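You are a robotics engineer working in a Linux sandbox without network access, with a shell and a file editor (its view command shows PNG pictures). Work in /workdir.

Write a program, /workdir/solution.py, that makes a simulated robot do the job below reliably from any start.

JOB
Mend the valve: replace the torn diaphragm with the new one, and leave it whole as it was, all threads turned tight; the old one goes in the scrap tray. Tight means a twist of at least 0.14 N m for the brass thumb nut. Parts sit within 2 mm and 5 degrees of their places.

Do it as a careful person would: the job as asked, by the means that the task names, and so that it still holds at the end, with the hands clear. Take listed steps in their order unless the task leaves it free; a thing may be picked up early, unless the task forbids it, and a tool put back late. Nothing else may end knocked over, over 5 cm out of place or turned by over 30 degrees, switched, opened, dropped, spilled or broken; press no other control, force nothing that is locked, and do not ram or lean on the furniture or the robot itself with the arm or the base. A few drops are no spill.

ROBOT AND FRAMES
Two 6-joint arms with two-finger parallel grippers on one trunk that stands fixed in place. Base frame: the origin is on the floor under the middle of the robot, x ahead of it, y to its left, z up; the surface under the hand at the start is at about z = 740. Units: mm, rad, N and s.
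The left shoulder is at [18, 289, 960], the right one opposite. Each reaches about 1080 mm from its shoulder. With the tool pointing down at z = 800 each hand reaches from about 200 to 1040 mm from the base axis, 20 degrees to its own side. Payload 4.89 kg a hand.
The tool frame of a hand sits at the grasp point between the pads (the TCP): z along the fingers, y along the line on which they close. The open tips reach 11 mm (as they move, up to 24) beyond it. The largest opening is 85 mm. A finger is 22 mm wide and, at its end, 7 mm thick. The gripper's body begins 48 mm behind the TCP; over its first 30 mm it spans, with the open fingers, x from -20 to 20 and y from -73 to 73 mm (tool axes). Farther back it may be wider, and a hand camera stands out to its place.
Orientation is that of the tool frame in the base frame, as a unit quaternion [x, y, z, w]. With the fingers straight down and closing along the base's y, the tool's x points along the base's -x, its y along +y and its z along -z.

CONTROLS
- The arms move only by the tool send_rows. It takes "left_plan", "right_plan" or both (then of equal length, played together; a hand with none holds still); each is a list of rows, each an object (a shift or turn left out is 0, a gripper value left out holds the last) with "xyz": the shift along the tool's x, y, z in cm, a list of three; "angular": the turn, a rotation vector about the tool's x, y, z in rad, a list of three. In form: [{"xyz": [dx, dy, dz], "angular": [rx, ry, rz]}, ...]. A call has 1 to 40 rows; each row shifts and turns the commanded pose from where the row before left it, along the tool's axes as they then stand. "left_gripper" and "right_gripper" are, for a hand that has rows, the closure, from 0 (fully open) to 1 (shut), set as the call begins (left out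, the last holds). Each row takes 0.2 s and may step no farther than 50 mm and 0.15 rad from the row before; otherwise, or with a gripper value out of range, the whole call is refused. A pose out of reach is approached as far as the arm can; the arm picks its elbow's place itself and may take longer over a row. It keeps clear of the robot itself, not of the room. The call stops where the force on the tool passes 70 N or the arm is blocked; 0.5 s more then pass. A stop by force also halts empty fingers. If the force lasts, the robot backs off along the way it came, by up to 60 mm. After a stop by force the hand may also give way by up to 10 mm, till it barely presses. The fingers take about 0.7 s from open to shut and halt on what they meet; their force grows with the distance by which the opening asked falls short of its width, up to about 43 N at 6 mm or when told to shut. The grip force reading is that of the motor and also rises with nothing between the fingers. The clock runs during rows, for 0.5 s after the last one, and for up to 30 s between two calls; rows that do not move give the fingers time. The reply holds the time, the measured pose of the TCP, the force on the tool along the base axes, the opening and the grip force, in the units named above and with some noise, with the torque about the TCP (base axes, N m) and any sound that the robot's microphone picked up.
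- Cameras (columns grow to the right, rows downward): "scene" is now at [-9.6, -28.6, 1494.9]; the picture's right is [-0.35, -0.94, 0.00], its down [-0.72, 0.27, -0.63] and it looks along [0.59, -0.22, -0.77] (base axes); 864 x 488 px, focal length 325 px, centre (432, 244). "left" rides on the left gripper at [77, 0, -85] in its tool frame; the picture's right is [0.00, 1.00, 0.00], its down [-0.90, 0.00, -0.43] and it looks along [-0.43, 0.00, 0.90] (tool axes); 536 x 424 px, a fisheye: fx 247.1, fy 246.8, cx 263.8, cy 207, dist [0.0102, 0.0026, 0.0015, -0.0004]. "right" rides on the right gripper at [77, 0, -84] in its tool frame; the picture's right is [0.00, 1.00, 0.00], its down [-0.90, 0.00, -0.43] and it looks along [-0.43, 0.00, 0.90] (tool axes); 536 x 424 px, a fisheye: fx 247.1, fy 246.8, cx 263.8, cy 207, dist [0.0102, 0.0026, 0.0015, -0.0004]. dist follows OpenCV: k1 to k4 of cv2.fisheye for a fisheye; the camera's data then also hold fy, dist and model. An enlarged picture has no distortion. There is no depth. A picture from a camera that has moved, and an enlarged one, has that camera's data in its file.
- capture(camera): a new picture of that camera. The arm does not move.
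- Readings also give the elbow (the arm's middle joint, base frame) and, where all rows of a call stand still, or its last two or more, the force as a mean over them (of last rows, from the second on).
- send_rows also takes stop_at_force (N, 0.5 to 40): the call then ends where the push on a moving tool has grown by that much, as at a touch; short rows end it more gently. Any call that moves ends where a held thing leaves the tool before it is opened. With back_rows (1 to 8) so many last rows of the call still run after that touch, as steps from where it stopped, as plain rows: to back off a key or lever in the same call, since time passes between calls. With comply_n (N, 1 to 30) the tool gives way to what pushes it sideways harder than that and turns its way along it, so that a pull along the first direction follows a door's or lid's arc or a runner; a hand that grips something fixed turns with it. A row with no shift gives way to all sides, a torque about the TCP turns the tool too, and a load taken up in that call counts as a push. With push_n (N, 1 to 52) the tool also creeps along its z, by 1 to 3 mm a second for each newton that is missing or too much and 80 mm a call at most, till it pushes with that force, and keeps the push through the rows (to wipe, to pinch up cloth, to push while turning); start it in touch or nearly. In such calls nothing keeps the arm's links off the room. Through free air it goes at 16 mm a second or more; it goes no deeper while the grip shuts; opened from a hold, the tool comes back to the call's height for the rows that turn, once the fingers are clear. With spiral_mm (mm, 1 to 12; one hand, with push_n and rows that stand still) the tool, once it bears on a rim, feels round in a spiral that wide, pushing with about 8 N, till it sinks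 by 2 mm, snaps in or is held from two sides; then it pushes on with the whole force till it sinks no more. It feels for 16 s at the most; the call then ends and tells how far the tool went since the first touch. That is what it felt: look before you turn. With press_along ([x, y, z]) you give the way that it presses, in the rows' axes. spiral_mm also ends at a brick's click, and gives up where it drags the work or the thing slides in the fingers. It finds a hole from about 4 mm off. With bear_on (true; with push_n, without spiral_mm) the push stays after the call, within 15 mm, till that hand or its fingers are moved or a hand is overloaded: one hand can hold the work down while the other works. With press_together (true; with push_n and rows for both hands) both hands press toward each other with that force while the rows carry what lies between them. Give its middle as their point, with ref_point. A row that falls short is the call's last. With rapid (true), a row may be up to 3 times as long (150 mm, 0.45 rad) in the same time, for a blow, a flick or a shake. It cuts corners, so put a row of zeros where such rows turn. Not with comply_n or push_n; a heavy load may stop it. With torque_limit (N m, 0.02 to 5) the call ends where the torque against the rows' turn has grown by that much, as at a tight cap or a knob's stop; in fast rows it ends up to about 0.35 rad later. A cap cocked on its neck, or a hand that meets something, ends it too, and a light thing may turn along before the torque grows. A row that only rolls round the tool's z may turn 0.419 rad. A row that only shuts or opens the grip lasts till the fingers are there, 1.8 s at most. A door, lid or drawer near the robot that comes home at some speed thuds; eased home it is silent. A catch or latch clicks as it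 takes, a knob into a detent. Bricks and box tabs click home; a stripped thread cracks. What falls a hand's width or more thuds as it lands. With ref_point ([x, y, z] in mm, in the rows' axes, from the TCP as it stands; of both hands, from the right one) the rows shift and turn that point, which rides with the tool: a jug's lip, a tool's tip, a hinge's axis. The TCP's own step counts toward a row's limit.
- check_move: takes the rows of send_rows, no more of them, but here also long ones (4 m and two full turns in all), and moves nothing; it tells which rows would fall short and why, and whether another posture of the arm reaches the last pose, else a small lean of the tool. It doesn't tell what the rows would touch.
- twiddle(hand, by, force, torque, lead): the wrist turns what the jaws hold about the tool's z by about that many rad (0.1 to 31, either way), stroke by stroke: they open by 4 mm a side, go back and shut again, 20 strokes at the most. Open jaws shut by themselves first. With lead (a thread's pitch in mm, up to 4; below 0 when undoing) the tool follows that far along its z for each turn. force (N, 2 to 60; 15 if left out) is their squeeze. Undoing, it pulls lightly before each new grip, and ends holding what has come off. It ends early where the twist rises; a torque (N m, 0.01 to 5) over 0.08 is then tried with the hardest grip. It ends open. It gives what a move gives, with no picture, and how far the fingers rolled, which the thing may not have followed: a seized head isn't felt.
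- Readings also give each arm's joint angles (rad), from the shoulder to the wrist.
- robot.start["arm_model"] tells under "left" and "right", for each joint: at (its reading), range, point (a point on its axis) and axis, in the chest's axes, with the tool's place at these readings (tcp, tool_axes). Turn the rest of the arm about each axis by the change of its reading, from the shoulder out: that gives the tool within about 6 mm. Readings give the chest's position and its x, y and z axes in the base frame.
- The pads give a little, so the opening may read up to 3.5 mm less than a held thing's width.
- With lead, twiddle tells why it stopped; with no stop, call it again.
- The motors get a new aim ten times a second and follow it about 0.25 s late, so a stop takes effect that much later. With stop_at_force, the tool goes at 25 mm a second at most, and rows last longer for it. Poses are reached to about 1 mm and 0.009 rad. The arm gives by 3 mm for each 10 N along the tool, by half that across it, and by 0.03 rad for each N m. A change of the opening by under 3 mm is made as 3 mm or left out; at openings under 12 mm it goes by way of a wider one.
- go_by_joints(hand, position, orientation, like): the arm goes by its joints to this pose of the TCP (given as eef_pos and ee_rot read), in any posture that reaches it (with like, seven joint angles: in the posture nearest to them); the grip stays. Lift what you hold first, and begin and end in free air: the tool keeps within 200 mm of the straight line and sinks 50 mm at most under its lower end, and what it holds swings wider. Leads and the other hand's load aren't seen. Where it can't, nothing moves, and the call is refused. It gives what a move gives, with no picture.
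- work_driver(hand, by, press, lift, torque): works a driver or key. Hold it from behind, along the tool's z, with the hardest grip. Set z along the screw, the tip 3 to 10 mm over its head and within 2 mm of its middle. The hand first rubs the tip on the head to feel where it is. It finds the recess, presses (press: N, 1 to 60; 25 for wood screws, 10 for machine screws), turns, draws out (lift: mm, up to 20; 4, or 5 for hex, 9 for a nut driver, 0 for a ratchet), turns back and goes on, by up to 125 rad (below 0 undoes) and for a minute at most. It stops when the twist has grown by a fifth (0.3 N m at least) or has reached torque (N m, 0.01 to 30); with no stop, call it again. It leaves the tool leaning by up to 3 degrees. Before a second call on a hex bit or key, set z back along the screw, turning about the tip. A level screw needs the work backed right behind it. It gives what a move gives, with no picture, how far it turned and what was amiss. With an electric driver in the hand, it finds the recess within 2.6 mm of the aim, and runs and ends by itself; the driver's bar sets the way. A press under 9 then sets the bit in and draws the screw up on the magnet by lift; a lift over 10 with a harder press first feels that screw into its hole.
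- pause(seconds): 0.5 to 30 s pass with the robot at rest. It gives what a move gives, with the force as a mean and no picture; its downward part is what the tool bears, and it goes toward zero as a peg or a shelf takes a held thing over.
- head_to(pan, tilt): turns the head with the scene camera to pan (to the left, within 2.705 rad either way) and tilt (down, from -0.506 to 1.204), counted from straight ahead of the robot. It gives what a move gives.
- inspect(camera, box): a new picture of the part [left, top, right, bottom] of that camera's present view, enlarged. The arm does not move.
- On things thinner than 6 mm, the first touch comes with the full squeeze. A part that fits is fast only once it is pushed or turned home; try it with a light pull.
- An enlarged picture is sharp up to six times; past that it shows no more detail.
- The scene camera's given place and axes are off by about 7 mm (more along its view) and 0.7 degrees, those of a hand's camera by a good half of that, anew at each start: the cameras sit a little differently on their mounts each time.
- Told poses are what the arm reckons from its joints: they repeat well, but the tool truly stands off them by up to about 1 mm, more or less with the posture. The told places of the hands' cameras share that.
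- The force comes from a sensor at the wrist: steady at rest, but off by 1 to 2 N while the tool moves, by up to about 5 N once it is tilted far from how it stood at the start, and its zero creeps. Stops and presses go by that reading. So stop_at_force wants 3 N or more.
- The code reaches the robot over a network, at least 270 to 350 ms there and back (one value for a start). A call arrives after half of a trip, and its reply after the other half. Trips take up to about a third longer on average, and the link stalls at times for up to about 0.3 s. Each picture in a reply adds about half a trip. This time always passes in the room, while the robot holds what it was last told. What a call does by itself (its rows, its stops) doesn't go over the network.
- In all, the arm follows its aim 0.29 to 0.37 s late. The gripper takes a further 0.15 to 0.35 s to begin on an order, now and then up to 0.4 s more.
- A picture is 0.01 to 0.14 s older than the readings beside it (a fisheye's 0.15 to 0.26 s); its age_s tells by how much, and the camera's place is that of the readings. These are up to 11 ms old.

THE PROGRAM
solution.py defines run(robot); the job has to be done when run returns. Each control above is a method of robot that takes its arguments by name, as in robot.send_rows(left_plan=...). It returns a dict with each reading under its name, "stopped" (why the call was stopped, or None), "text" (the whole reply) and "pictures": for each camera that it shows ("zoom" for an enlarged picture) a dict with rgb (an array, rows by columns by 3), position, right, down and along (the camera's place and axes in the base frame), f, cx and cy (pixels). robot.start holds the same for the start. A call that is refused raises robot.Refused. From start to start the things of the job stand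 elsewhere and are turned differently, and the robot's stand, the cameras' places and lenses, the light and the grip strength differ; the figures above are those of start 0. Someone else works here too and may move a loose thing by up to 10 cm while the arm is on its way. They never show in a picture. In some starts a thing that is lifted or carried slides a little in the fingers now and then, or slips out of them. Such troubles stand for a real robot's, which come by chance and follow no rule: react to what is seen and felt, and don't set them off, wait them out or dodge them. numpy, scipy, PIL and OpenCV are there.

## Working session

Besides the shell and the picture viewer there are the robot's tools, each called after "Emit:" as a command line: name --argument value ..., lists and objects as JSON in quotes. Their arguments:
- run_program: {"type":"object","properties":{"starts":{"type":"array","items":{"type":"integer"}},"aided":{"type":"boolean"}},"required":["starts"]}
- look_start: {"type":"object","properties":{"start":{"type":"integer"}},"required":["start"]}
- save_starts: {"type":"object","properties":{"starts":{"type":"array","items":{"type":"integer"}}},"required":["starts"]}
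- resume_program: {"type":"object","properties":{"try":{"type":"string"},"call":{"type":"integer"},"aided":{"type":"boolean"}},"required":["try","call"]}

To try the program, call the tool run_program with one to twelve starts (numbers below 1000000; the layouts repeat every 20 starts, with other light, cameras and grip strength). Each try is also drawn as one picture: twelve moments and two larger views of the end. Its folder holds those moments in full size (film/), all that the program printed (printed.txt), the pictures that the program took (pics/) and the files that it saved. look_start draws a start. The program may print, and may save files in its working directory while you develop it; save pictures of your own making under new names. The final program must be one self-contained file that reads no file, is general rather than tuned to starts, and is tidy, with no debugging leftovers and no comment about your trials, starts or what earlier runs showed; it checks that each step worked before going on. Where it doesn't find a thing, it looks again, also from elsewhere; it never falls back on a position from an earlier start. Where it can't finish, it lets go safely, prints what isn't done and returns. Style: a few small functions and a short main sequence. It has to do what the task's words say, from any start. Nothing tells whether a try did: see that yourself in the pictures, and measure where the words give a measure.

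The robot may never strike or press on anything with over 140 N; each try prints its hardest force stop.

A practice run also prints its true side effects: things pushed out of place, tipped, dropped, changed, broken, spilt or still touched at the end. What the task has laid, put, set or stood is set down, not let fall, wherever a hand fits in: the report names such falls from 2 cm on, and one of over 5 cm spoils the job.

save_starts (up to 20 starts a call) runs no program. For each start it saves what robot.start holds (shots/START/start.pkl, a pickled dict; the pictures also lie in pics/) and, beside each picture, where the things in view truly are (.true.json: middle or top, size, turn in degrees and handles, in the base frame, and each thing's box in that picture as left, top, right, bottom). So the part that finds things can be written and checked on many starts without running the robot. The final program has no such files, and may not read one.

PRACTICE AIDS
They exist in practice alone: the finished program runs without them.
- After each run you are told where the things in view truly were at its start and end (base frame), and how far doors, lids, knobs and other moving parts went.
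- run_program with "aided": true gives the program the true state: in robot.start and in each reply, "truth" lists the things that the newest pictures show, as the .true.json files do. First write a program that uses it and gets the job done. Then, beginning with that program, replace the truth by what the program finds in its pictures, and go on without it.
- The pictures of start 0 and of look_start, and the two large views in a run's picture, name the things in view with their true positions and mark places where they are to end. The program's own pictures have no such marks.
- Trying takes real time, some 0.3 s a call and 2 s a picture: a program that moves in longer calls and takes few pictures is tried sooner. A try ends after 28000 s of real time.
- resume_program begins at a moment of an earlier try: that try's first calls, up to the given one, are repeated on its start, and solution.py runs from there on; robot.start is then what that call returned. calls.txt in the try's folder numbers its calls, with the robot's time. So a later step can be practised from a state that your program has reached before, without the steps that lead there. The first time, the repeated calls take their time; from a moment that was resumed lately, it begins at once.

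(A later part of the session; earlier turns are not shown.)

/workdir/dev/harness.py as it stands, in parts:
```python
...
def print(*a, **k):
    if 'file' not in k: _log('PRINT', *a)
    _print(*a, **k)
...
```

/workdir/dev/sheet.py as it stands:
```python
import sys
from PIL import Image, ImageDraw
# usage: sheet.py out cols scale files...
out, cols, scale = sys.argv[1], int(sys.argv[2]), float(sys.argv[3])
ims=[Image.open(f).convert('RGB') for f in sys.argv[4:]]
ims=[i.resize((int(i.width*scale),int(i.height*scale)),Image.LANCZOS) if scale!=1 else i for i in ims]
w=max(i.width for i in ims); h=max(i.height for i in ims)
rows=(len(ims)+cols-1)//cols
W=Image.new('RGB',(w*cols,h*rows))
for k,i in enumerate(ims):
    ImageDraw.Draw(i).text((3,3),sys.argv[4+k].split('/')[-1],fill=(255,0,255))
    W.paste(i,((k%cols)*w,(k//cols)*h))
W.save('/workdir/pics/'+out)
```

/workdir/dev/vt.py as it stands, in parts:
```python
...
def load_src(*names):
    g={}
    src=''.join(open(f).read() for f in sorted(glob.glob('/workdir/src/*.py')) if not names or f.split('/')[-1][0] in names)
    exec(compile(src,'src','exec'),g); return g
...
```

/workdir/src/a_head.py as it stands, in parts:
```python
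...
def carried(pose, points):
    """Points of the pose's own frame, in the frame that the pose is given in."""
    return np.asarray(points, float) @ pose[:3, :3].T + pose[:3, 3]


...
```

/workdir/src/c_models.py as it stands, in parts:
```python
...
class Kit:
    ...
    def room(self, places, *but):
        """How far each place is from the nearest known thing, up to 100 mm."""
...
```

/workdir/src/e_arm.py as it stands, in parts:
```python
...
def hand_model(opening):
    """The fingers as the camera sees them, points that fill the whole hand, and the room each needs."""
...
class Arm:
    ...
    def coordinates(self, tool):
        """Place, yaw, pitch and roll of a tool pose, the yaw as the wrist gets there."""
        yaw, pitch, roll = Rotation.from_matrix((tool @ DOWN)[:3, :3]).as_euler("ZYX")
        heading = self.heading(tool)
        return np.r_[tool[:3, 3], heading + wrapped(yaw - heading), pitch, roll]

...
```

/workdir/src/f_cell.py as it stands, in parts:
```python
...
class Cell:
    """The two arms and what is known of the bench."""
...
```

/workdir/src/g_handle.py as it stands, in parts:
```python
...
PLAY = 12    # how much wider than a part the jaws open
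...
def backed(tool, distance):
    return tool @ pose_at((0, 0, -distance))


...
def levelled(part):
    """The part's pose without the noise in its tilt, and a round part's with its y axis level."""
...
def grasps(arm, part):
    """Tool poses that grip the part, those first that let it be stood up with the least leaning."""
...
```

```bash
cd /workdir && cat dev/harness.py dev/vt.py dev/fitdims.py dev/sub.py dev/s_dump.py build.sh; ls runs; ls runs/018_start4 | head -80
```

```text
# ================================================================ development harness
import time as _time, sys as _sys, pickle as _pickle, traceback as _tb
np.set_printoptions(precision=2, suppress=True, linewidth=220)
_DEV = dict(truth={}, n=0, clock=0, t0=_time.time(), cell=None, k=0)
_LOG = open('log.txt', 'w')
def _log(*a):
    print(f"[{_DEV['n']:4d} {_DEV['clock']:5.0f}s {_time.time()-_DEV['t0']:5.0f}r]", *a, file=_LOG, flush=True)
_print = print
def print(*a, **k):
    if 'file' not in k: _log('PRINT', *a)
    _print(*a, **k)
_TN = {'cover': 'valve cover', 'front thumb nut': 'brass thumb nut', 'back thumb nut': 'brass thumb nut'}
def _truth(part, near=None):
    n = _TN.get(part.name, part.name)
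    c = [t for t in _DEV['truth'] if n in t['name'] and 'centre' in t]
    if not c: return None
    return min(c, key=lambda t: np.linalg.norm(np.array(t['centre']) - near)) if near is not None else c[0]
def _err(part, pose):
    if pose is None: return 'None'
    mid = carried(pose, part.shape.middle + ((0, -5.5, 0) if 'cylinder' in part.name else 0)); t = _truth(part, mid)
    s = f"at {mid} tilt {np.degrees(tilt_of(pose)):.1f} yaw {np.degrees(yaw_of(pose)):.1f}"
    return s + (f" | err {mid - t['centre']} tilt {t.get('tilt')} yaw {t['yaw']}" if t else '')
def _overlay(view, shape, pose, others, tag):
    im = view.picture['rgb'].copy()
    if pose is not None:
        for u, v in seen_edges(view, shape, pose, others)[1]: cv2.circle(im, (int(u * 8), int(v * 8)), 8, (255, 0, 255), -1, cv2.LINE_AA, 3)
    _DEV['k'] += 1
    cv2.imwrite(f"ov_{_DEV['k']:03d}_{_DEV['n']}_{tag.replace(' ', '_')}.jpg", im[..., ::-1])
class _Robot:
    def __init__(s, r): s._r = r; s.start = r.start; s.Refused = r.Refused; _DEV['truth'] = r.start.get('truth', [])
    def __getattr__(s, k):
        def call(**kw):
            r = getattr(s._r, k)(**kw); _DEV['n'] += 1; _DEV['clock'] = r.get('clock', _DEV['clock']); _DEV['truth'] = r.get('truth', _DEV['truth'])
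            h = 'right' if 'right_plan' in kw or kw.get('hand') == 'right' else 'left'
            if 'clock' in r and (r['stopped'] or r.get('heard') or _DEV.get('verbose')):
                _log('   call', k, h, np.array(r[h + '_eef_pos']), 'F', r[h + '_contact_force'], 'o', r[h + '_opening'], (r['stopped'] or '')[:70], r.get('heard') or '')
            return r
        return call
def _wrap(name, after):
    f = globals()[name]
    def g(*a, **k):
        try: r = f(*a, **k)
        except (Trouble, Stuck) as e:
            _log(name, 'raised', e); raise
        after(r, *a, **k); return r
    g.__name__ = name
    globals()[name] = g
def _a_agree(r, views, shape, pose, others): _DEV['agree'] = (np.array(r), views, shape, pose, others)
def _last(tag, save=False):
    r, views, shape, pose, others = _DEV['agree']
    for v in views: _overlay(v, shape, pose, others, tag)
    if save: _pickle.dump([(v.picture, v.pose, v.hand[1], [tuple(q) for q in v.hand[0].prisms]) for v in views] + [pose, [([tuple(q) for q in s.prisms], p) for s, p in others], _DEV['truth']], open(f"dump_{_DEV['k']:03d}.pkl", 'wb'))
    return f"agree {r} ov{_DEV['k']}"
_wrap('agreement', _a_agree)
_wrap('calibrate', lambda r, cell, arm, t: _log('calibrate', arm.name, t.pose[:3, 3], f"{np.degrees(yaw_of(t.pose)):.2f}", arm.mount[:3, 3], _last('calib')))
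_wrap('recognise_standing', lambda r, kit, t, views, place: _log('standing', t.name, place, _err(t, r), _last(t.name)))
_wrap('recognise_part', lambda r, kit, t, views, place: _log('recognise', t.name, place, _err(t, r), _last('rec ' + t.name, True)))
_wrap('confirm', lambda r, kit, t, views: _log('confirm', t.name, len(views), _err(t, _DEV['agree'][3]), r, _last('conf ' + t.name, not r or _DEV.get('dump'))))
_wrap('check_hold', lambda r, arm: _log('hold', arm.load.name, carried(arm.hold, arm.load.shape.middle), f"lean {np.degrees(lean_of(arm.hold)):.1f}", _err(arm.load, arm.pose @ arm.hold).split('|')[-1], r, _last('hold ' + arm.load.name, not r or _DEV.get('dump'))))
_wrap('best_grasp', lambda r, cell, p, arms: _log('grasp', p.name, r[0].name, r[1][:3, 3], np.degrees(r[0].coordinates(r[1])[3:]), r[2]))
_wrap('lower', lambda r, arm, tool, b: _log('lower', arm.load.name, f"{r:.2f}", 'xy', (arm.pose - tool)[:2, 3], 'F', arm.force))
_wrap('insert', lambda r, arm, seat: _log('inserted', _err(arm.load, seat)))
_wrap('turn_nut', lambda r, kit, arm, nut, way, sq, **o: _log('stroke', way, f"o {arm.opening} F {arm.force - r}", _err(nut, nut.pose).split('|')[-1]))
for _n in ('take_off', 'throw_away', 'put_in', 'check_in', 'screw_on', 'tighten'):
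    _wrap(_n, lambda r, cell, p, _n=_n: (_log('=====', _n, p.name, _err(p, p.pose)), _save(cell)))
def _save(cell):
    _pickle.dump(dict(poses={t.name: t.pose for t in cell.kit.things}, mounts=[a.mount for a in cell.arms], riders=len(cell.kit.riders)), open(f"state_{_DEV['n']}.pkl", 'wb'))
def _restore(cell, path):
    d = _pickle.load(open(path, 'rb'))
    for t in cell.kit.things: t.pose = d['poses'][t.name]
    for a, m in zip(cell.arms, d['mounts']): a.mount = m
    if not d['riders']: cell.kit.riders.clear()
_run = run
def run(robot):
    try:
        (globals().get('_scenario') or _run)(_Robot(robot))
    except Exception:
        _log(_tb.format_exc()[-900:])
    _log('end')
import sys, json, pickle, time
import numpy as np, cv2
from PIL import Image
np.set_printoptions(precision=2, suppress=True, linewidth=200)
import glob
def load_src(*names):
    g={}
    src=''.join(open(f).read() for f in sorted(glob.glob('/workdir/src/*.py')) if not names or f.split('/')[-1][0] in names)
    exec(compile(src,'src','exec'),g); return g
def load_pic(path):
    d=json.load(open(path.replace('.png','.json')))
    for k in ('position','right','down','along'): d[k]=np.array(d[k],float)
    d['rgb']=np.array(Image.open(path).convert('RGB')); return d
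def overlay(G, view, shape, pose, scale=2, others=(), crop=True, img=None, col=(255,0,255)):
    im=cv2.resize(view.picture['rgb'],None,fx=scale,fy=scale,interpolation=cv2.INTER_CUBIC) if img is None else img
    _,px,_=G['seen_edges'](view,shape,pose,others)
    for u,v in (px+0.5)*scale-0.5: cv2.circle(im,(int(u*8),int(v*8)),8,col,-1,cv2.LINE_AA,3)
    if crop and len(px):
        a=np.maximum((px.min(0)-12)*scale,0).astype(int); b=((px.max(0)+12)*scale).astype(int); im=im[a[1]:b[1],a[0]:b[0]]
    return im
def sheet(ims, cols, name='a.png', size=None):
    if size: ims=[cv2.resize(i,None,fx=size/max(i.shape[:2]),fy=size/max(i.shape[:2]),interpolation=cv2.INTER_AREA) for i in ims]
    w=max(i.shape[1] for i in ims); h=max(i.shape[0] for i in ims); rows=-(-len(ims)//cols)
    W=np.zeros((h*rows,w*cols,3),np.uint8)
    for k,i in enumerate(ims): W[(k//cols)*h:(k//cols)*h+i.shape[0],(k%cols)*w:(k%cols)*w+i.shape[1]]=i
    Image.fromarray(W).save('/workdir/pics/'+name)
from vt import *
G=load_src(*'abcde'); globals().update(G)
nohand=(Shape(disc(1,0,1,'dark')),np.eye(4))
from scipy.optimize import minimize
def fitdims(views, make, x0, pose, slack, others=(), rounds=(3,2,1,0.6), steps=None):
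    """coordinate search on model dimensions, by edge agreement with fine offsets"""
    x=np.array(x0,float)
    def score(x,pose,reach):
        sh=Shape(*make(*x)); tot=0;n=0
        for v in views:
            _,px,nr=seen_edges(v,sh,pose,others)
            den=v.density(carried(pose,sh.middle)); off,st=find_edges(v,px,nr,max(2,reach*den))
            tot+=(np.clip(st/5,0,1)*np.exp(-(off/(0.5*reach*den))**2)).sum(); n+=len(px)
        return tot/n
    for reach in rounds:
        for it in range(2):
            pose=align(views,Shape(*make(*x)),pose,others,slack,reach)[0]
            for i in range(len(x)):
                c=[x+np.eye(len(x))[i]*d*reach for d in (0,-.25,.25,-.5,.5,-1,1)]
                x=max(c,key=lambda y:score(y,pose,reach))
    return x,pose,score(x,pose,0.6)
def sub(f,a,b,n=1):
    f='/workdir/'+f
    s=open(f).read(); assert a in s,(f,a); open(f,'w').write(s.replace(a,b) if n==0 else s.replace(a,b,n))
_DEV['dump']=True
#!/bin/bash
# build.sh [extra files...]  -> solution.py
cd /workdir; cat src/*.py "$@" > solution.py; python3 -m py_compile solution.py && wc -l solution.py
002_start0
003_start0
004_start0
005_start0
006_start0
007_start0
008_start0
009_start0
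009_start10
009_start2
009_start3
009_start5
009_start6
009_start7
009_start9
010_start0
010_start10
010_start2
010_start3
010_start5
010_start6
010_start7
010_start9
011_start0
011_start29
011_start4
012_start0
013_start0
014_start0
015_start0
016_start4
017_start4
018_start4
calls.txt
dump_023.pkl
dump_024.pkl
dump_025.pkl
dump_026.pkl
dump_027.pkl
dump_028.pkl
dump_029.pkl
dump_030.pkl
dump_031.pkl
dump_032.pkl
dump_033.pkl
dump_034.pkl
dump_035.pkl
dump_036.pkl
dump_039.pkl
dump_042.pkl
dump_043.pkl
dump_046.pkl
film
film.png
log.txt
ov_001_5_valve.jpg
ov_002_5_valve.jpg
ov_003_5_valve.jpg
ov_004_5_valve.jpg
ov_005_21_calib.jpg
ov_006_21_calib.jpg
ov_007_21_calib.jpg
ov_008_21_calib.jpg
ov_009_21_calib.jpg
ov_010_37_calib.jpg
ov_011_37_calib.jpg
ov_012_37_calib.jpg
ov_013_37_calib.jpg
ov_014_37_calib.jpg
ov_015_41_leaflet.jpg
ov_016_41_leaflet.jpg
ov_017_41_scrap_tray.jpg
ov_018_41_scrap_tray.jpg
ov_019_41_piston_rest.jpg
ov_020_41_piston_rest.jpg
ov_021_54_rec_new_diaphragm.jpg
ov_022_54_rec_new_diaphragm.jpg
ov_023_54_rec_new_diaphragm.jpg
ov_024_57_conf_front_thumb_nut.jpg
ov_025_141_hold_front_thumb_nut.jpg
ov_026_148_conf_front_thumb_nut.jpg
ov_027_151_conf_back_thumb_nut.jpg
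ov_028_224_hold_back_thumb_nut.jpg
ov_029_231_conf_back_thumb_nut.jpg
ov_030_234_conf_cover.jpg
ov_031_245_hold_cover.jpg
ov_032_252_conf_cover.jpg
ov_033_255_conf_air_cylinder.jpg
ov_034_268_hold_air_cylinder.jpg
ov_035_275_conf_air_cylinder.jpg
ov_036_278_conf_guide_plate.jpg
ov_037_300_rec_guide_plate.jpg
ov_038_300_rec_guide_plate.jpg
ov_039_300_rec_guide_plate.jpg
ov_040_309_rec_guide_plate.jpg
ov_041_309_rec_guide_plate.jpg
ov_042_309_rec_guide_plate.jpg
ov_043_312_conf_guide_plate.jpg
ov_044_334_rec_guide_plate.jpg
ov_045_334_rec_guide_plate.jpg
ov_046_334_rec_guide_plate.jpg
pics
printed.txt
solution.py
state_148.pkl
state_231.pkl
state_252.pkl
state_275.pkl
```

View /workdir/start0/pics/000_scene.png

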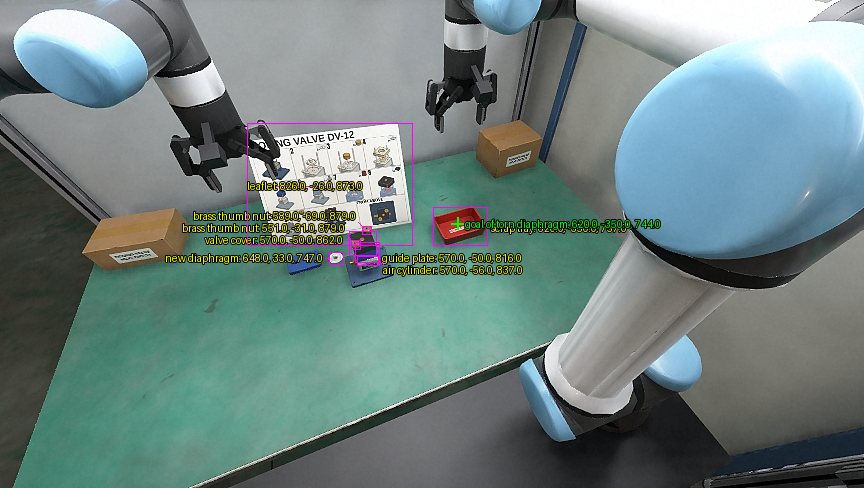

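```bash
cd /workdir && ls pics | head -50; cat runs/018_start4/log.txt | cut -c1-220 | tail -60; cat runs/018_start4/printed.txt | tail -40 | cut -c1-300
```

```text
a.png
sheet0.png
sheet1.png
[ 143   321s   351r]    call send_rows left [500.7 -52.4 767.5] F [0.2, -0.6, 0.9] o 20.5 stopped in row 10 (left hand): the force on the tool changed by as muc 
[ 143   321s   351r] lower front thumb nut -0.92 xy [-0.45 -0.38] F [ 0.2 -0.6  0.9]
[ 148   325s   357r] confirm front thumb nut 1 at [500.16 -51.01 747.5 ] tilt 0.0 yaw -1.5 | err [ 0.16 -0.01  0.5 ] tilt 0 yaw -121.0 True agree [0.89 0.97] ov26
[ 148   325s   357r] ===== take_off front thumb nut at [500.16 -51.01 747.5 ] tilt 0.0 yaw -1.5 | err [ 0.16 -0.01  0.5 ] tilt 0 yaw -121.0
[ 148   325s   357r] grasp back thumb nut left [639.19 -68.97 898.39] [-30.   0.   0.] 22
[ 151   332s   364r] confirm back thumb nut 1 at [639.28 -68.98 879.04] tilt 0.0 yaw -0.2 | err [0.28 0.02 0.04] tilt 0 yaw -90.0 True agree [0.91 1.  ] ov27
[ 159   351s   387r] stroke -1 o 21.6 F [-0.1 -2.4  2.3]  err [ 0.19  0.03 -0.27] tilt 0 yaw -140.0
[ 169   371s   412r] stroke -1 o 22.0 F [ 0.4  0.1 -0.9]  err [ 0.19  0.03 -0.59] tilt 0 yaw 169.0
[ 179   391s   435r] stroke -1 o 21.6 F [-0.2  0.1  2.7]  err [ 0.19  0.03 -0.9 ] tilt 0 yaw 118.0
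[ 189   411s   458r] stroke -1 o 20.5 F [ 0.7 -0.3 -0.5]  err [ 0.19  0.03 -0.21] tilt 0 yaw 59.0
[ 199   431s   479r] stroke -1 o 20.5 F [-1.  -2.   2.2]  err [ 0.19  0.03 -0.52] tilt 0 yaw 12.0
[ 208   450s   497r] stroke -1 o 20.5 F [-0.8 -2.8  0.9]  err [ 0.19  0.03 -0.84] tilt 0 yaw -35.0
[ 218   470s   518r] stroke -1 o 20.5 F [ 1.1 -0.1 -0.6]  err [ 0.19  0.03 -0.15] tilt 0 yaw -80.0
[ 224   477s   532r] hold back thumb nut [-0.18 -0.49 19.69] lean -1.7  err [ 0.32  0.6  -1.67] tilt 0 yaw -80.0 True agree [0.84 0.96] ov28
[ 226   485s   540r]    call send_rows left [ 520.1 -130.9  766.1] F [0.6, 0.1, 1.1] o 20.5 stopped in row 10 (left hand): the force on the tool changed by as muc 
[ 226   485s   540r] lower back thumb nut -1.08 xy [0.02 0.12] F [0.6 0.1 1.1]
[ 231   489s   547r] confirm back thumb nut 1 at [ 520.22 -129.99  747.5 ] tilt 0.0 yaw -1.9 | err [0.22 0.01 0.5 ] tilt 0 yaw -81.0 True agree [0.88 1.  ] ov29
[ 231   489s   547r] ===== take_off back thumb nut at [ 520.22 -129.99  747.5 ] tilt 0.0 yaw -1.9 | err [0.22 0.01 0.5 ] tilt 0 yaw -81.0
[ 231   489s   547r] grasp cover left [620.05 -50.11 874.27] [0.44 0.   0.  ] 56
[ 234   497s   553r] confirm cover 1 at [620.28 -50.14 861.79] tilt 0.0 yaw 0.5 | err [ 0.28 -0.14 -0.21] tilt 0 yaw -90.0 True agree [0.96 0.98] ov30
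[ 245   515s   583r] hold cover [ 0.2  -0.29 11.86] lean 0.3  err [-0.2  -0.43  0.07] tilt 1 yaw -90.0 True agree [0.92 0.99] ov31
[ 247   523s   590r]    call send_rows left [560.4  89.5 761.6] F [0.2, 0.1, -0.3] o 56.2 stopped in row 10 (left hand): the force on the tool changed by as muc 
[ 247   523s   590r] lower cover -0.51 xy [ 0.1  -0.68] F [ 0.2  0.1 -0.3]
[ 252   527s   596r] confirm cover 1 at [559.66  89.78 750.25] tilt 0.0 yaw 0.6 | err [-0.34 -0.22  0.25] tilt 0 yaw -90.0 True agree [1.   0.99] ov32
[ 252   527s   596r] ===== take_off cover at [559.66  89.78 750.25] tilt 0.0 yaw 0.6 | err [-0.34 -0.22  0.25] tilt 0 yaw -90.0
[ 252   527s   596r] grasp air cylinder left [620.05 -50.11 845.27] [-89.56   0.     0.  ] 56
[ 255   533s   601r] confirm air cylinder 1 at [620.16 -55.76 836.54] tilt 0.0 yaw 0.5 | err [ 0.16  0.24 -0.46] tilt 0 yaw -90.0 True agree [1.   0.96] ov33
[ 268   558s   639r] hold air cylinder [-1.15 -0.34  9.16] lean 0.2  err [-0.2   0.01  0.03] tilt 0 yaw -90.0 True agree [0.88 0.95] ov34
[ 270   566s   649r]    call send_rows left [460.6  30.1 764. ] F [0.6, -0.6, -1.2] o 56.2 stopped in row 10 (left hand): the force on the tool changed by as muc 
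[ 270   566s   649r] lower air cylinder -0.16 xy [ 0.23 -0.91] F [ 0.6 -0.6 -1.2]
[ 275   570s   655r] confirm air cylinder 1 at [460.97  24.23 755.  ] tilt 0.0 yaw 0.9 | err [-0.03  0.23  0.  ] tilt 0 yaw -90.0 True agree [1.   0.96] ov35
[ 275   570s   655r] ===== take_off air cylinder at [460.97  24.23 755.  ] tilt 0.0 yaw 0.9 | err [-0.03  0.23  0.  ] tilt 0 yaw -90.0
[ 275   570s   656r] grasp guide plate left [609.94 -50.19 827.59] [-179.56   40.      0.  ] 56
[ 278   577s   662r] confirm guide plate 1 at [620.52 -50.26 815.54] tilt 0.0 yaw 0.4 | err [ 0.52 -0.26 -0.46] tilt 0 yaw -90.0 True agree [0.93 0.93] ov36
[ 285   591s   672r]    call send_rows left [611.3 -50.2 827.8] F [-3.4, 1.0, -0.7] o 56.2 stopped in row 4 (left hand): the force on the tool changed by as much 
[ 286   593s   674r] PRINT Trying again: the guide plate does not come free.
[ 300   626s   717r] recognise guide plate [630.09 -80.1  776.46] None agree [0.5  0.69] ov39
[ 309   665s   764r] recognise guide plate [621.37 -52.56 824.05] at [620.08 -50.16 814.57] tilt 0.2 yaw 0.5 | err [ 0.08 -0.16 -1.43] tilt 0 yaw -90.0 agree [0.9  0.86] ov42
[ 309   665s   765r] grasp guide plate left [609.97 -50.25 826.61] [-179.52   40.      0.  ] 56
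[ 312   691s   781r] confirm guide plate 1 at [620.56 -50.01 814.57] tilt 0.0 yaw 0.1 | err [ 0.56 -0.01 -1.43] tilt 0 yaw -90.0 True agree [0.96 0.95] ov43
[ 319   705s   792r]    call send_rows left [610.3 -50.  827.1] F [-1.4, -2.1, -0.3] o 56.2 stopped in row 5 (left hand): the force on the tool changed by as much 
[ 320   707s   794r] PRINT Trying again: the guide plate does not come free.
[ 334   740s   835r] recognise guide plate [629.88 -80.04 776.14] at [620.23 -68.03 795.78] tilt 97.9 yaw 90.9 | err [  0.23 -18.03 -20.22] tilt 0 yaw -90.0 agree [0.5  0.67] ov46
[ 334   740s   837r] best_grasp raised no hand can get at the guide plate
[ 334   740s   837r] take_off raised no hand can get at the guide plate
[ 334   740s   837r] PRINT Stopped: no hand can get at the guide plate.
[ 334   740s   837r] PRINT Not done: take off the guide plate.
[ 334   740s   837r] PRINT Not done: take off the thrust pad.
[ 334   740s   837r] PRINT Not done: throw away the torn diaphragm.
[ 334   740s   837r] PRINT Not done: put in the new diaphragm.
[ 334   740s   837r] PRINT Not done: put in the thrust pad.
[ 334   740s   837r] PRINT Not done: put in the guide plate.
[ 334   740s   837r] PRINT Not done: put in the air cylinder.
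[ 334   740s   837r] PRINT Not done: check in the stroke sleeve.
[ 334   740s   837r] PRINT Not done: put in the cover.
[ 334   740s   837r] PRINT Not done: screw on the front thumb nut.
[ 334   740s   837r] PRINT Not done: screw on the back thumb nut.
[ 334   740s   837r] PRINT Not done: tighten the front thumb nut.
[ 334   740s   837r] PRINT Not done: tighten the back thumb nut.
[ 336   767s   850r] end
Trying again: the guide plate does not come free.
Trying again: the guide plate does not come free.
Stopped: no hand can get at the guide plate.
Not done: take off the guide plate.
Not done: take off the thrust pad.
Not done: throw away the torn diaphragm.
Not done: put in the new diaphragm.
Not done: put in the thrust pad.
Not done: put in the guide plate.
Not done: put in the air cylinder.
Not done: check in the stroke sleeve.
Not done: put in the cover.
Not done: screw on the front thumb nut.
Not done: screw on the back thumb nut.
Not done: tighten the front thumb nut.
Not done: tighten the back thumb nut.
```

```bash
cd /workdir && ls runs/002_start0/pics | head -30; cat > dev/t8.py <<'E'
from vt import *
G=load_src(); globals().update(G)
st=pickle.load(open('/workdir/shots/4/start.pkl','rb'))
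class R: start=st
cell=Cell(R)
d=pickle.load(open('/workdir/runs/018_start4/state_275.pkl','rb'))
for t in cell.kit.things: t.pose=d['poses'][t.name]
for a,m in zip(cell.arms,d['mounts']): a.mount=m
kit=cell.kit; arm=cell.arms[0]
def why(part):
    part.pose=levelled(part)
    for tool,width in grasps(arm,part)[:14]:
        out=[]
        for back,op in [(0,width+3)]+[(b,width+PLAY) for b in (0,12,25)]:
            t=backed(tool,back); _,pts,need=hand_model(round(op)); pl=carried(t,pts); r=kit.room(pl)-need; k=r.argmin()
            out.append(f"{r[k]:.1f}@{pts[k]}")
        print(part.name, tool[:3,3], np.degrees(arm.coordinates(tool)[3:]), out)
print(kit.valve.pose[:3,3])
why(kit.guide); kit.guide.pose=None; why(kit.pad); kit.pad.pose=None; why(kit.old)
E
cd dev && python3 t8.py
```

```text
000_left.json
000_left.png
000_right.json
000_right.png
000_scene.json
000_scene.png
001_zoom.json
001_zoom.png
002_zoom.json
002_zoom.png
003_zoom.json
003_zoom.png
004_zoom.json
004_zoom.png
005_zoom.json
005_zoom.png
[620.05 -50.11 739.54]
guide plate [620.05 -50.11 831.27] [0.44 0.   0.  ] ['-1.1@[ 15.    20.81 -46.  ]', '-0.9@[ 15.    16.79 -46.  ]', '0.7@[-15.  -23.5 -40. ]', '10.3@[-14.   -34.   -31.67]']
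guide plate [620.05 -50.11 831.27] [-89.56   0.     0.  ] ['-1.1@[ 15.   -20.81 -46.  ]', '-0.9@[ 15.   -16.79 -46.  ]', '0.7@[ 15.  -23.5 -40. ]', '10.3@[ 14.   -34.   -31.67]']
guide plate [620.05 -50.11 831.27] [90.44  0.    0.  ] ['-1.1@[ 15.   -20.81 -46.  ]', '-0.9@[ 15.   -16.79 -46.  ]', '0.7@[ 15.  -23.5 -40. ]', '10.3@[ 14.   -34.   -31.67]']
guide plate [620.05 -50.11 831.27] [-179.56    0.      0.  ] ['-1.1@[-15.   -20.81 -46.  ]', '-0.9@[ 15.    16.79 -46.  ]', '0.7@[-15.  -23.5 -40. ]', '10.3@[ 14.    34.   -31.67]']
guide plate [621.42 -50.1  831.21] [0.44 5.   0.  ] ['-3.5@[-15.   -20.81 -40.  ]', '-3.1@[-15.   -16.79 -40.  ]', '-0.8@[-15.   -16.79 -40.  ]', '9.5@[-14.   -34.   -18.17]']
guide plate [618.68 -50.12 831.21] [ 0.44 -5.    0.  ] ['-3.5@[ 15.    20.81 -40.  ]', '-3.1@[ 15.    16.79 -40.  ]', '-0.8@[ 15.    16.79 -40.  ]', '9.5@[ 14.    34.   -18.17]']
guide plate [620.06 -51.48 831.21] [-89.56   5.    -0.  ] ['-3.5@[-15.    20.81 -40.  ]', '-3.1@[-15.    16.79 -40.  ]', '-0.8@[-15.    16.79 -40.  ]', '9.5@[-14.    34.   -18.17]']
guide plate [620.04 -48.74 831.21] [-89.56  -5.     0.  ] ['-3.5@[ 15.   -20.81 -40.  ]', '-3.1@[ 15.   -16.79 -40.  ]', '-0.8@[ 15.   -16.79 -40.  ]', '9.5@[ 14.   -34.   -18.17]']
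guide plate [620.05 -50.11 832.77] [0.44 0.   0.  ] ['-1.1@[ 15.    20.81 -46.  ]', '-0.9@[ 15.    16.79 -46.  ]', '2.2@[-15.  -23.5 -40. ]', '10.3@[-14.   -34.   -31.67]']
guide plate [625.05 -50.07 831.27] [0.44 0.   0.  ] ['-3.4@[-15.   -20.81 -46.  ]', '-3.1@[-15.   -16.79 -46.  ]', '0.7@[-15.  -23.5 -40. ]', '9.5@[-14.   -34.   -31.67]']
guide plate [615.05 -50.15 831.27] [0.44 0.   0.  ] ['-3.4@[ 15.    20.81 -46.  ]', '-3.1@[ 15.    16.79 -46.  ]', '0.7@[  9.    16.79 -40.  ]', '9.5@[ 14.    34.   -31.67]']
guide plate [620.05 -50.11 832.77] [-89.56   0.     0.  ] ['-1.1@[ 15.   -20.81 -46.  ]', '-0.9@[ 15.   -16.79 -46.  ]', '2.2@[ 15.  -23.5 -40. ]', '10.3@[ 14.   -34.   -31.67]']
guide plate [620.04 -48.74 831.21] [90.44  5.    0.  ] ['-3.5@[-15.    20.81 -40.  ]', '-3.1@[-15.    16.79 -40.  ]', '-0.8@[-15.    16.79 -40.  ]', '9.5@[-14.    34.   -18.17]']
guide plate [620.09 -55.11 831.27] [-89.56   0.     0.  ] ['-3.4@[-15.    20.81 -46.  ]', '-3.1@[-15.    16.79 -46.  ]', '0.7@[-15.    16.79 -40.  ]', '9.5@[-14.    34.   -31.67]']
thrust pad [620.05 -50.11 836.18] [-30.   0.   0.] ['0.5@[  0.   -14.5   12.19]', '3.0@[-11.  -26.   22.6]', '5.0@[  0.   -19.    18.85]', '11.6@[-14.   -19.   -32.65]']
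thrust pad [620.05 -50.11 836.18] [-15.   0.   0.] ['0.5@[  0.   -14.5   12.19]', '2.9@[-15.   -13.35 -46.  ]', '5.0@[  0.   -19.    18.85]', '5.5@[ 14.   19.  -25.9]']
thrust pad [620.05 -50.11 836.18] [-45.   0.   0.] ['0.5@[  0.   -14.5   12.19]', '3.0@[-11.  -26.   22.6]', '5.0@[  0.   -19.    18.85]', '14.0@[ -7.33 -26.    22.6 ]']
thrust pad [620.05 -50.11 836.18] [-0.  0.  0.] ['-1.1@[-15.   -17.27 -40.  ]', '-1.2@[-15.   -20.02 -40.  ]', '-0.4@[-14.   -19.   -32.65]', '-0.4@[-14.   -19.   -19.15]']
thrust pad [620.05 -50.11 836.18] [-60.   0.   0.] ['0.5@[  0.   -14.5   12.19]', '3.0@[-11.  -26.   22.6]', '5.0@[  0.   -19.    18.85]', '11.3@[ 14.  -19.  -25.9]']
thrust pad [620.05 -50.11 836.18] [15.  0.  0.] ['-3.8@[-15.   -24.18 -40.  ]', '-3.6@[-14.  -25.  -39.4]', '-3.6@[-14.  -25.  -25.9]', '-3.6@[-14.  -25.  -12.4]']
thrust pad [620.05 -50.11 836.18] [-75.   0.   0.] ['0.5@[  0.   -14.5   12.19]', '2.7@[ 15.   -13.35 -46.  ]', '5.0@[  0.   -19.    18.85]', '5.1@[ 14.  -19.  -25.9]']
thrust pad [620.05 -50.11 836.18] [30.  0.  0.] ['-4.9@[  7.    26.5  -38.56]', '-4.6@[ -7.  -25.  -39.4]', '-4.6@[ -7.  -25.  -25.9]', '-4.6@[ -7.  -25.  -12.4]']
thrust pad [620.05 -50.11 836.18] [-90.   0.   0.] ['-1.2@[ 15.   -17.27 -40.  ]', '-1.5@[-15.    20.02 -40.  ]', '-0.6@[ 14.   -19.   -32.65]', '-0.6@[ 14.   -19.   -19.15]']
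thrust pad [620.05 -50.11 836.18] [45.  0.  0.] ['-5.1@[  0.    26.5  -38.56]', '-3.6@[  0.  -25.  -39.4]', '-3.6@[  0.  -25.  -25.9]', '-3.6@[  0.  -25.  -12.4]']
thrust pad [620.05 -50.11 836.18] [-105.    0.    0.] ['-3.6@[-15.    24.18 -40.  ]', '-3.7@[ 14.  -25.  -39.4]', '-3.7@[ 14.  -25.  -25.9]', '-3.7@[ 14.  -25.  -12.4]']
thrust pad [620.05 -50.11 836.18] [60.  0.  0.] ['-4.9@[  7.   -26.5  -38.56]', '-4.5@[  7.  -25.  -39.4]', '-4.5@[  7.  -25.  -25.9]', '-4.5@[  7.  -25.  -12.4]']
thrust pad [620.05 -50.11 836.18] [-120.    0.    0.] ['-4.9@[  7.   -26.5  -38.56]', '-4.5@[ -7.   25.  -39.4]', '-4.5@[ -7.   25.  -25.9]', '-4.5@[ -7.   25.  -12.4]']
thrust pad [620.05 -50.11 836.18] [75.  0.  0.] ['-3.6@[ 15.   -24.18 -40.  ]', '-3.7@[ 14.  -25.  -39.4]', '-3.7@[ 14.  -25.  -25.9]', '-3.7@[ 14.  -25.  -12.4]']
torn diaphragm [620.05 -50.11 835.59] [-30.   0.   0.] ['0.5@[ 0.   -7.5  16.54]', '1.3@[-11.   -19.    23.75]', '5.0@[  0.   -12.    23.75]', '7.6@[-14.   -12.   -24.75]']
torn diaphragm [620.05 -50.11 835.59] [-15.   0.   0.] ['0.5@[ 0.   -7.5  16.54]', '1.3@[-11.   -19.    23.75]', '4.0@[-14.   -12.   -38.25]', '4.0@[-14.   -12.   -24.75]']
torn diaphragm [620.05 -50.11 835.59] [-45.   0.   0.] ['0.5@[ 0.   -7.5  16.54]', '1.3@[-11.   -19.    23.75]', '5.0@[  0.   -12.    23.75]', '12.0@[ 14.  -12.  -31.5]']
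torn diaphragm [620.05 -50.11 835.59] [-0.  0.  0.] ['-0.9@[-15.   -16.81 -46.  ]', '-1.0@[-15.   -17.11 -40.  ]', '-0.3@[-14.  -18.  -31.5]', '-0.3@[-14. -18. -18.]']
torn diaphragm [620.05 -50.11 835.59] [-60.   0.   0.] ['0.5@[ 0.   -7.5  16.54]', '1.3@[-11.   -19.    23.75]', '5.0@[  0.   -12.    23.75]', '7.4@[ 14.   -12.   -24.75]']
torn diaphragm [620.05 -50.11 835.59] [15.  0.  0.] ['-4.1@[-15.   -23.53 -40.  ]', '-4.6@[-14.   -24.   -38.25]', '-4.6@[-14.   -24.   -24.75]', '-4.6@[-14.   -24.   -11.25]']
torn diaphragm [620.05 -50.11 835.59] [-75.   0.   0.] ['0.5@[ 0.   -7.5  16.54]', '1.3@[-11.   -19.    23.75]', '3.8@[ 14.   -12.   -38.25]', '3.8@[ 14.   -12.   -24.75]']
torn diaphragm [620.05 -50.11 835.59] [30.  0.  0.] ['-5.1@[  7.    25.5  -37.96]', '-3.6@[ -7.   -24.   -38.25]', '-3.6@[ -7.   -24.   -24.75]', '-3.6@[ -7. -24. -18.]']
torn diaphragm [620.05 -50.11 835.59] [-90.   0.   0.] ['-1.0@[ 15.   -16.81 -40.  ]', '-1.1@[ 15.   -17.11 -40.  ]', '-0.5@[ 14.  -18.  -31.5]', '-0.5@[ 14. -18. -18.]']
torn diaphragm [620.05 -50.11 835.59] [45.  0.  0.] ['-4.1@[  0.   -25.5  -37.96]', '-2.6@[  0.   -24.   -38.25]', '-2.6@[  0.  -24.  -31.5]', '-2.6@[  0. -24. -18.]']
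torn diaphragm [620.05 -50.11 835.59] [-105.    0.    0.] ['-3.7@[ 15.   -23.53 -40.  ]', '-4.5@[-14.    24.   -38.25]', '-4.5@[-14.    24.   -24.75]', '-4.5@[-14.    24.   -11.25]']
torn diaphragm [620.05 -50.11 835.59] [60.  0.  0.] ['-4.9@[  7.   -25.5  -37.96]', '-3.5@[  7.   -24.   -38.25]', '-3.5@[  7.   -24.   -24.75]', '-3.5@[  7. -24. -18.]']
torn diaphragm [620.05 -50.11 835.59] [-120.    0.    0.] ['-4.9@[  7.   -25.5  -37.96]', '-3.5@[  7.   -24.   -38.25]', '-3.5@[  7.   -24.   -24.75]', '-3.5@[  7. -24. -18.]']
torn diaphragm [620.05 -50.11 835.59] [75.  0.  0.] ['-3.7@[-15.    23.53 -40.  ]', '-4.5@[ 14.   -24.   -38.25]', '-4.5@[ 14.   -24.   -24.75]', '-4.5@[ 14.   -24.   -11.25]']
```

```bash
cd /workdir && python3 dev/sheet.py a.png 3 0.6 runs/002_start0/pics/00[1-5]_zoom.png && python3 -c "
from PIL import Image; print(Image.open('pics/a.png').size)"
```

```text
(1554, 642)
```

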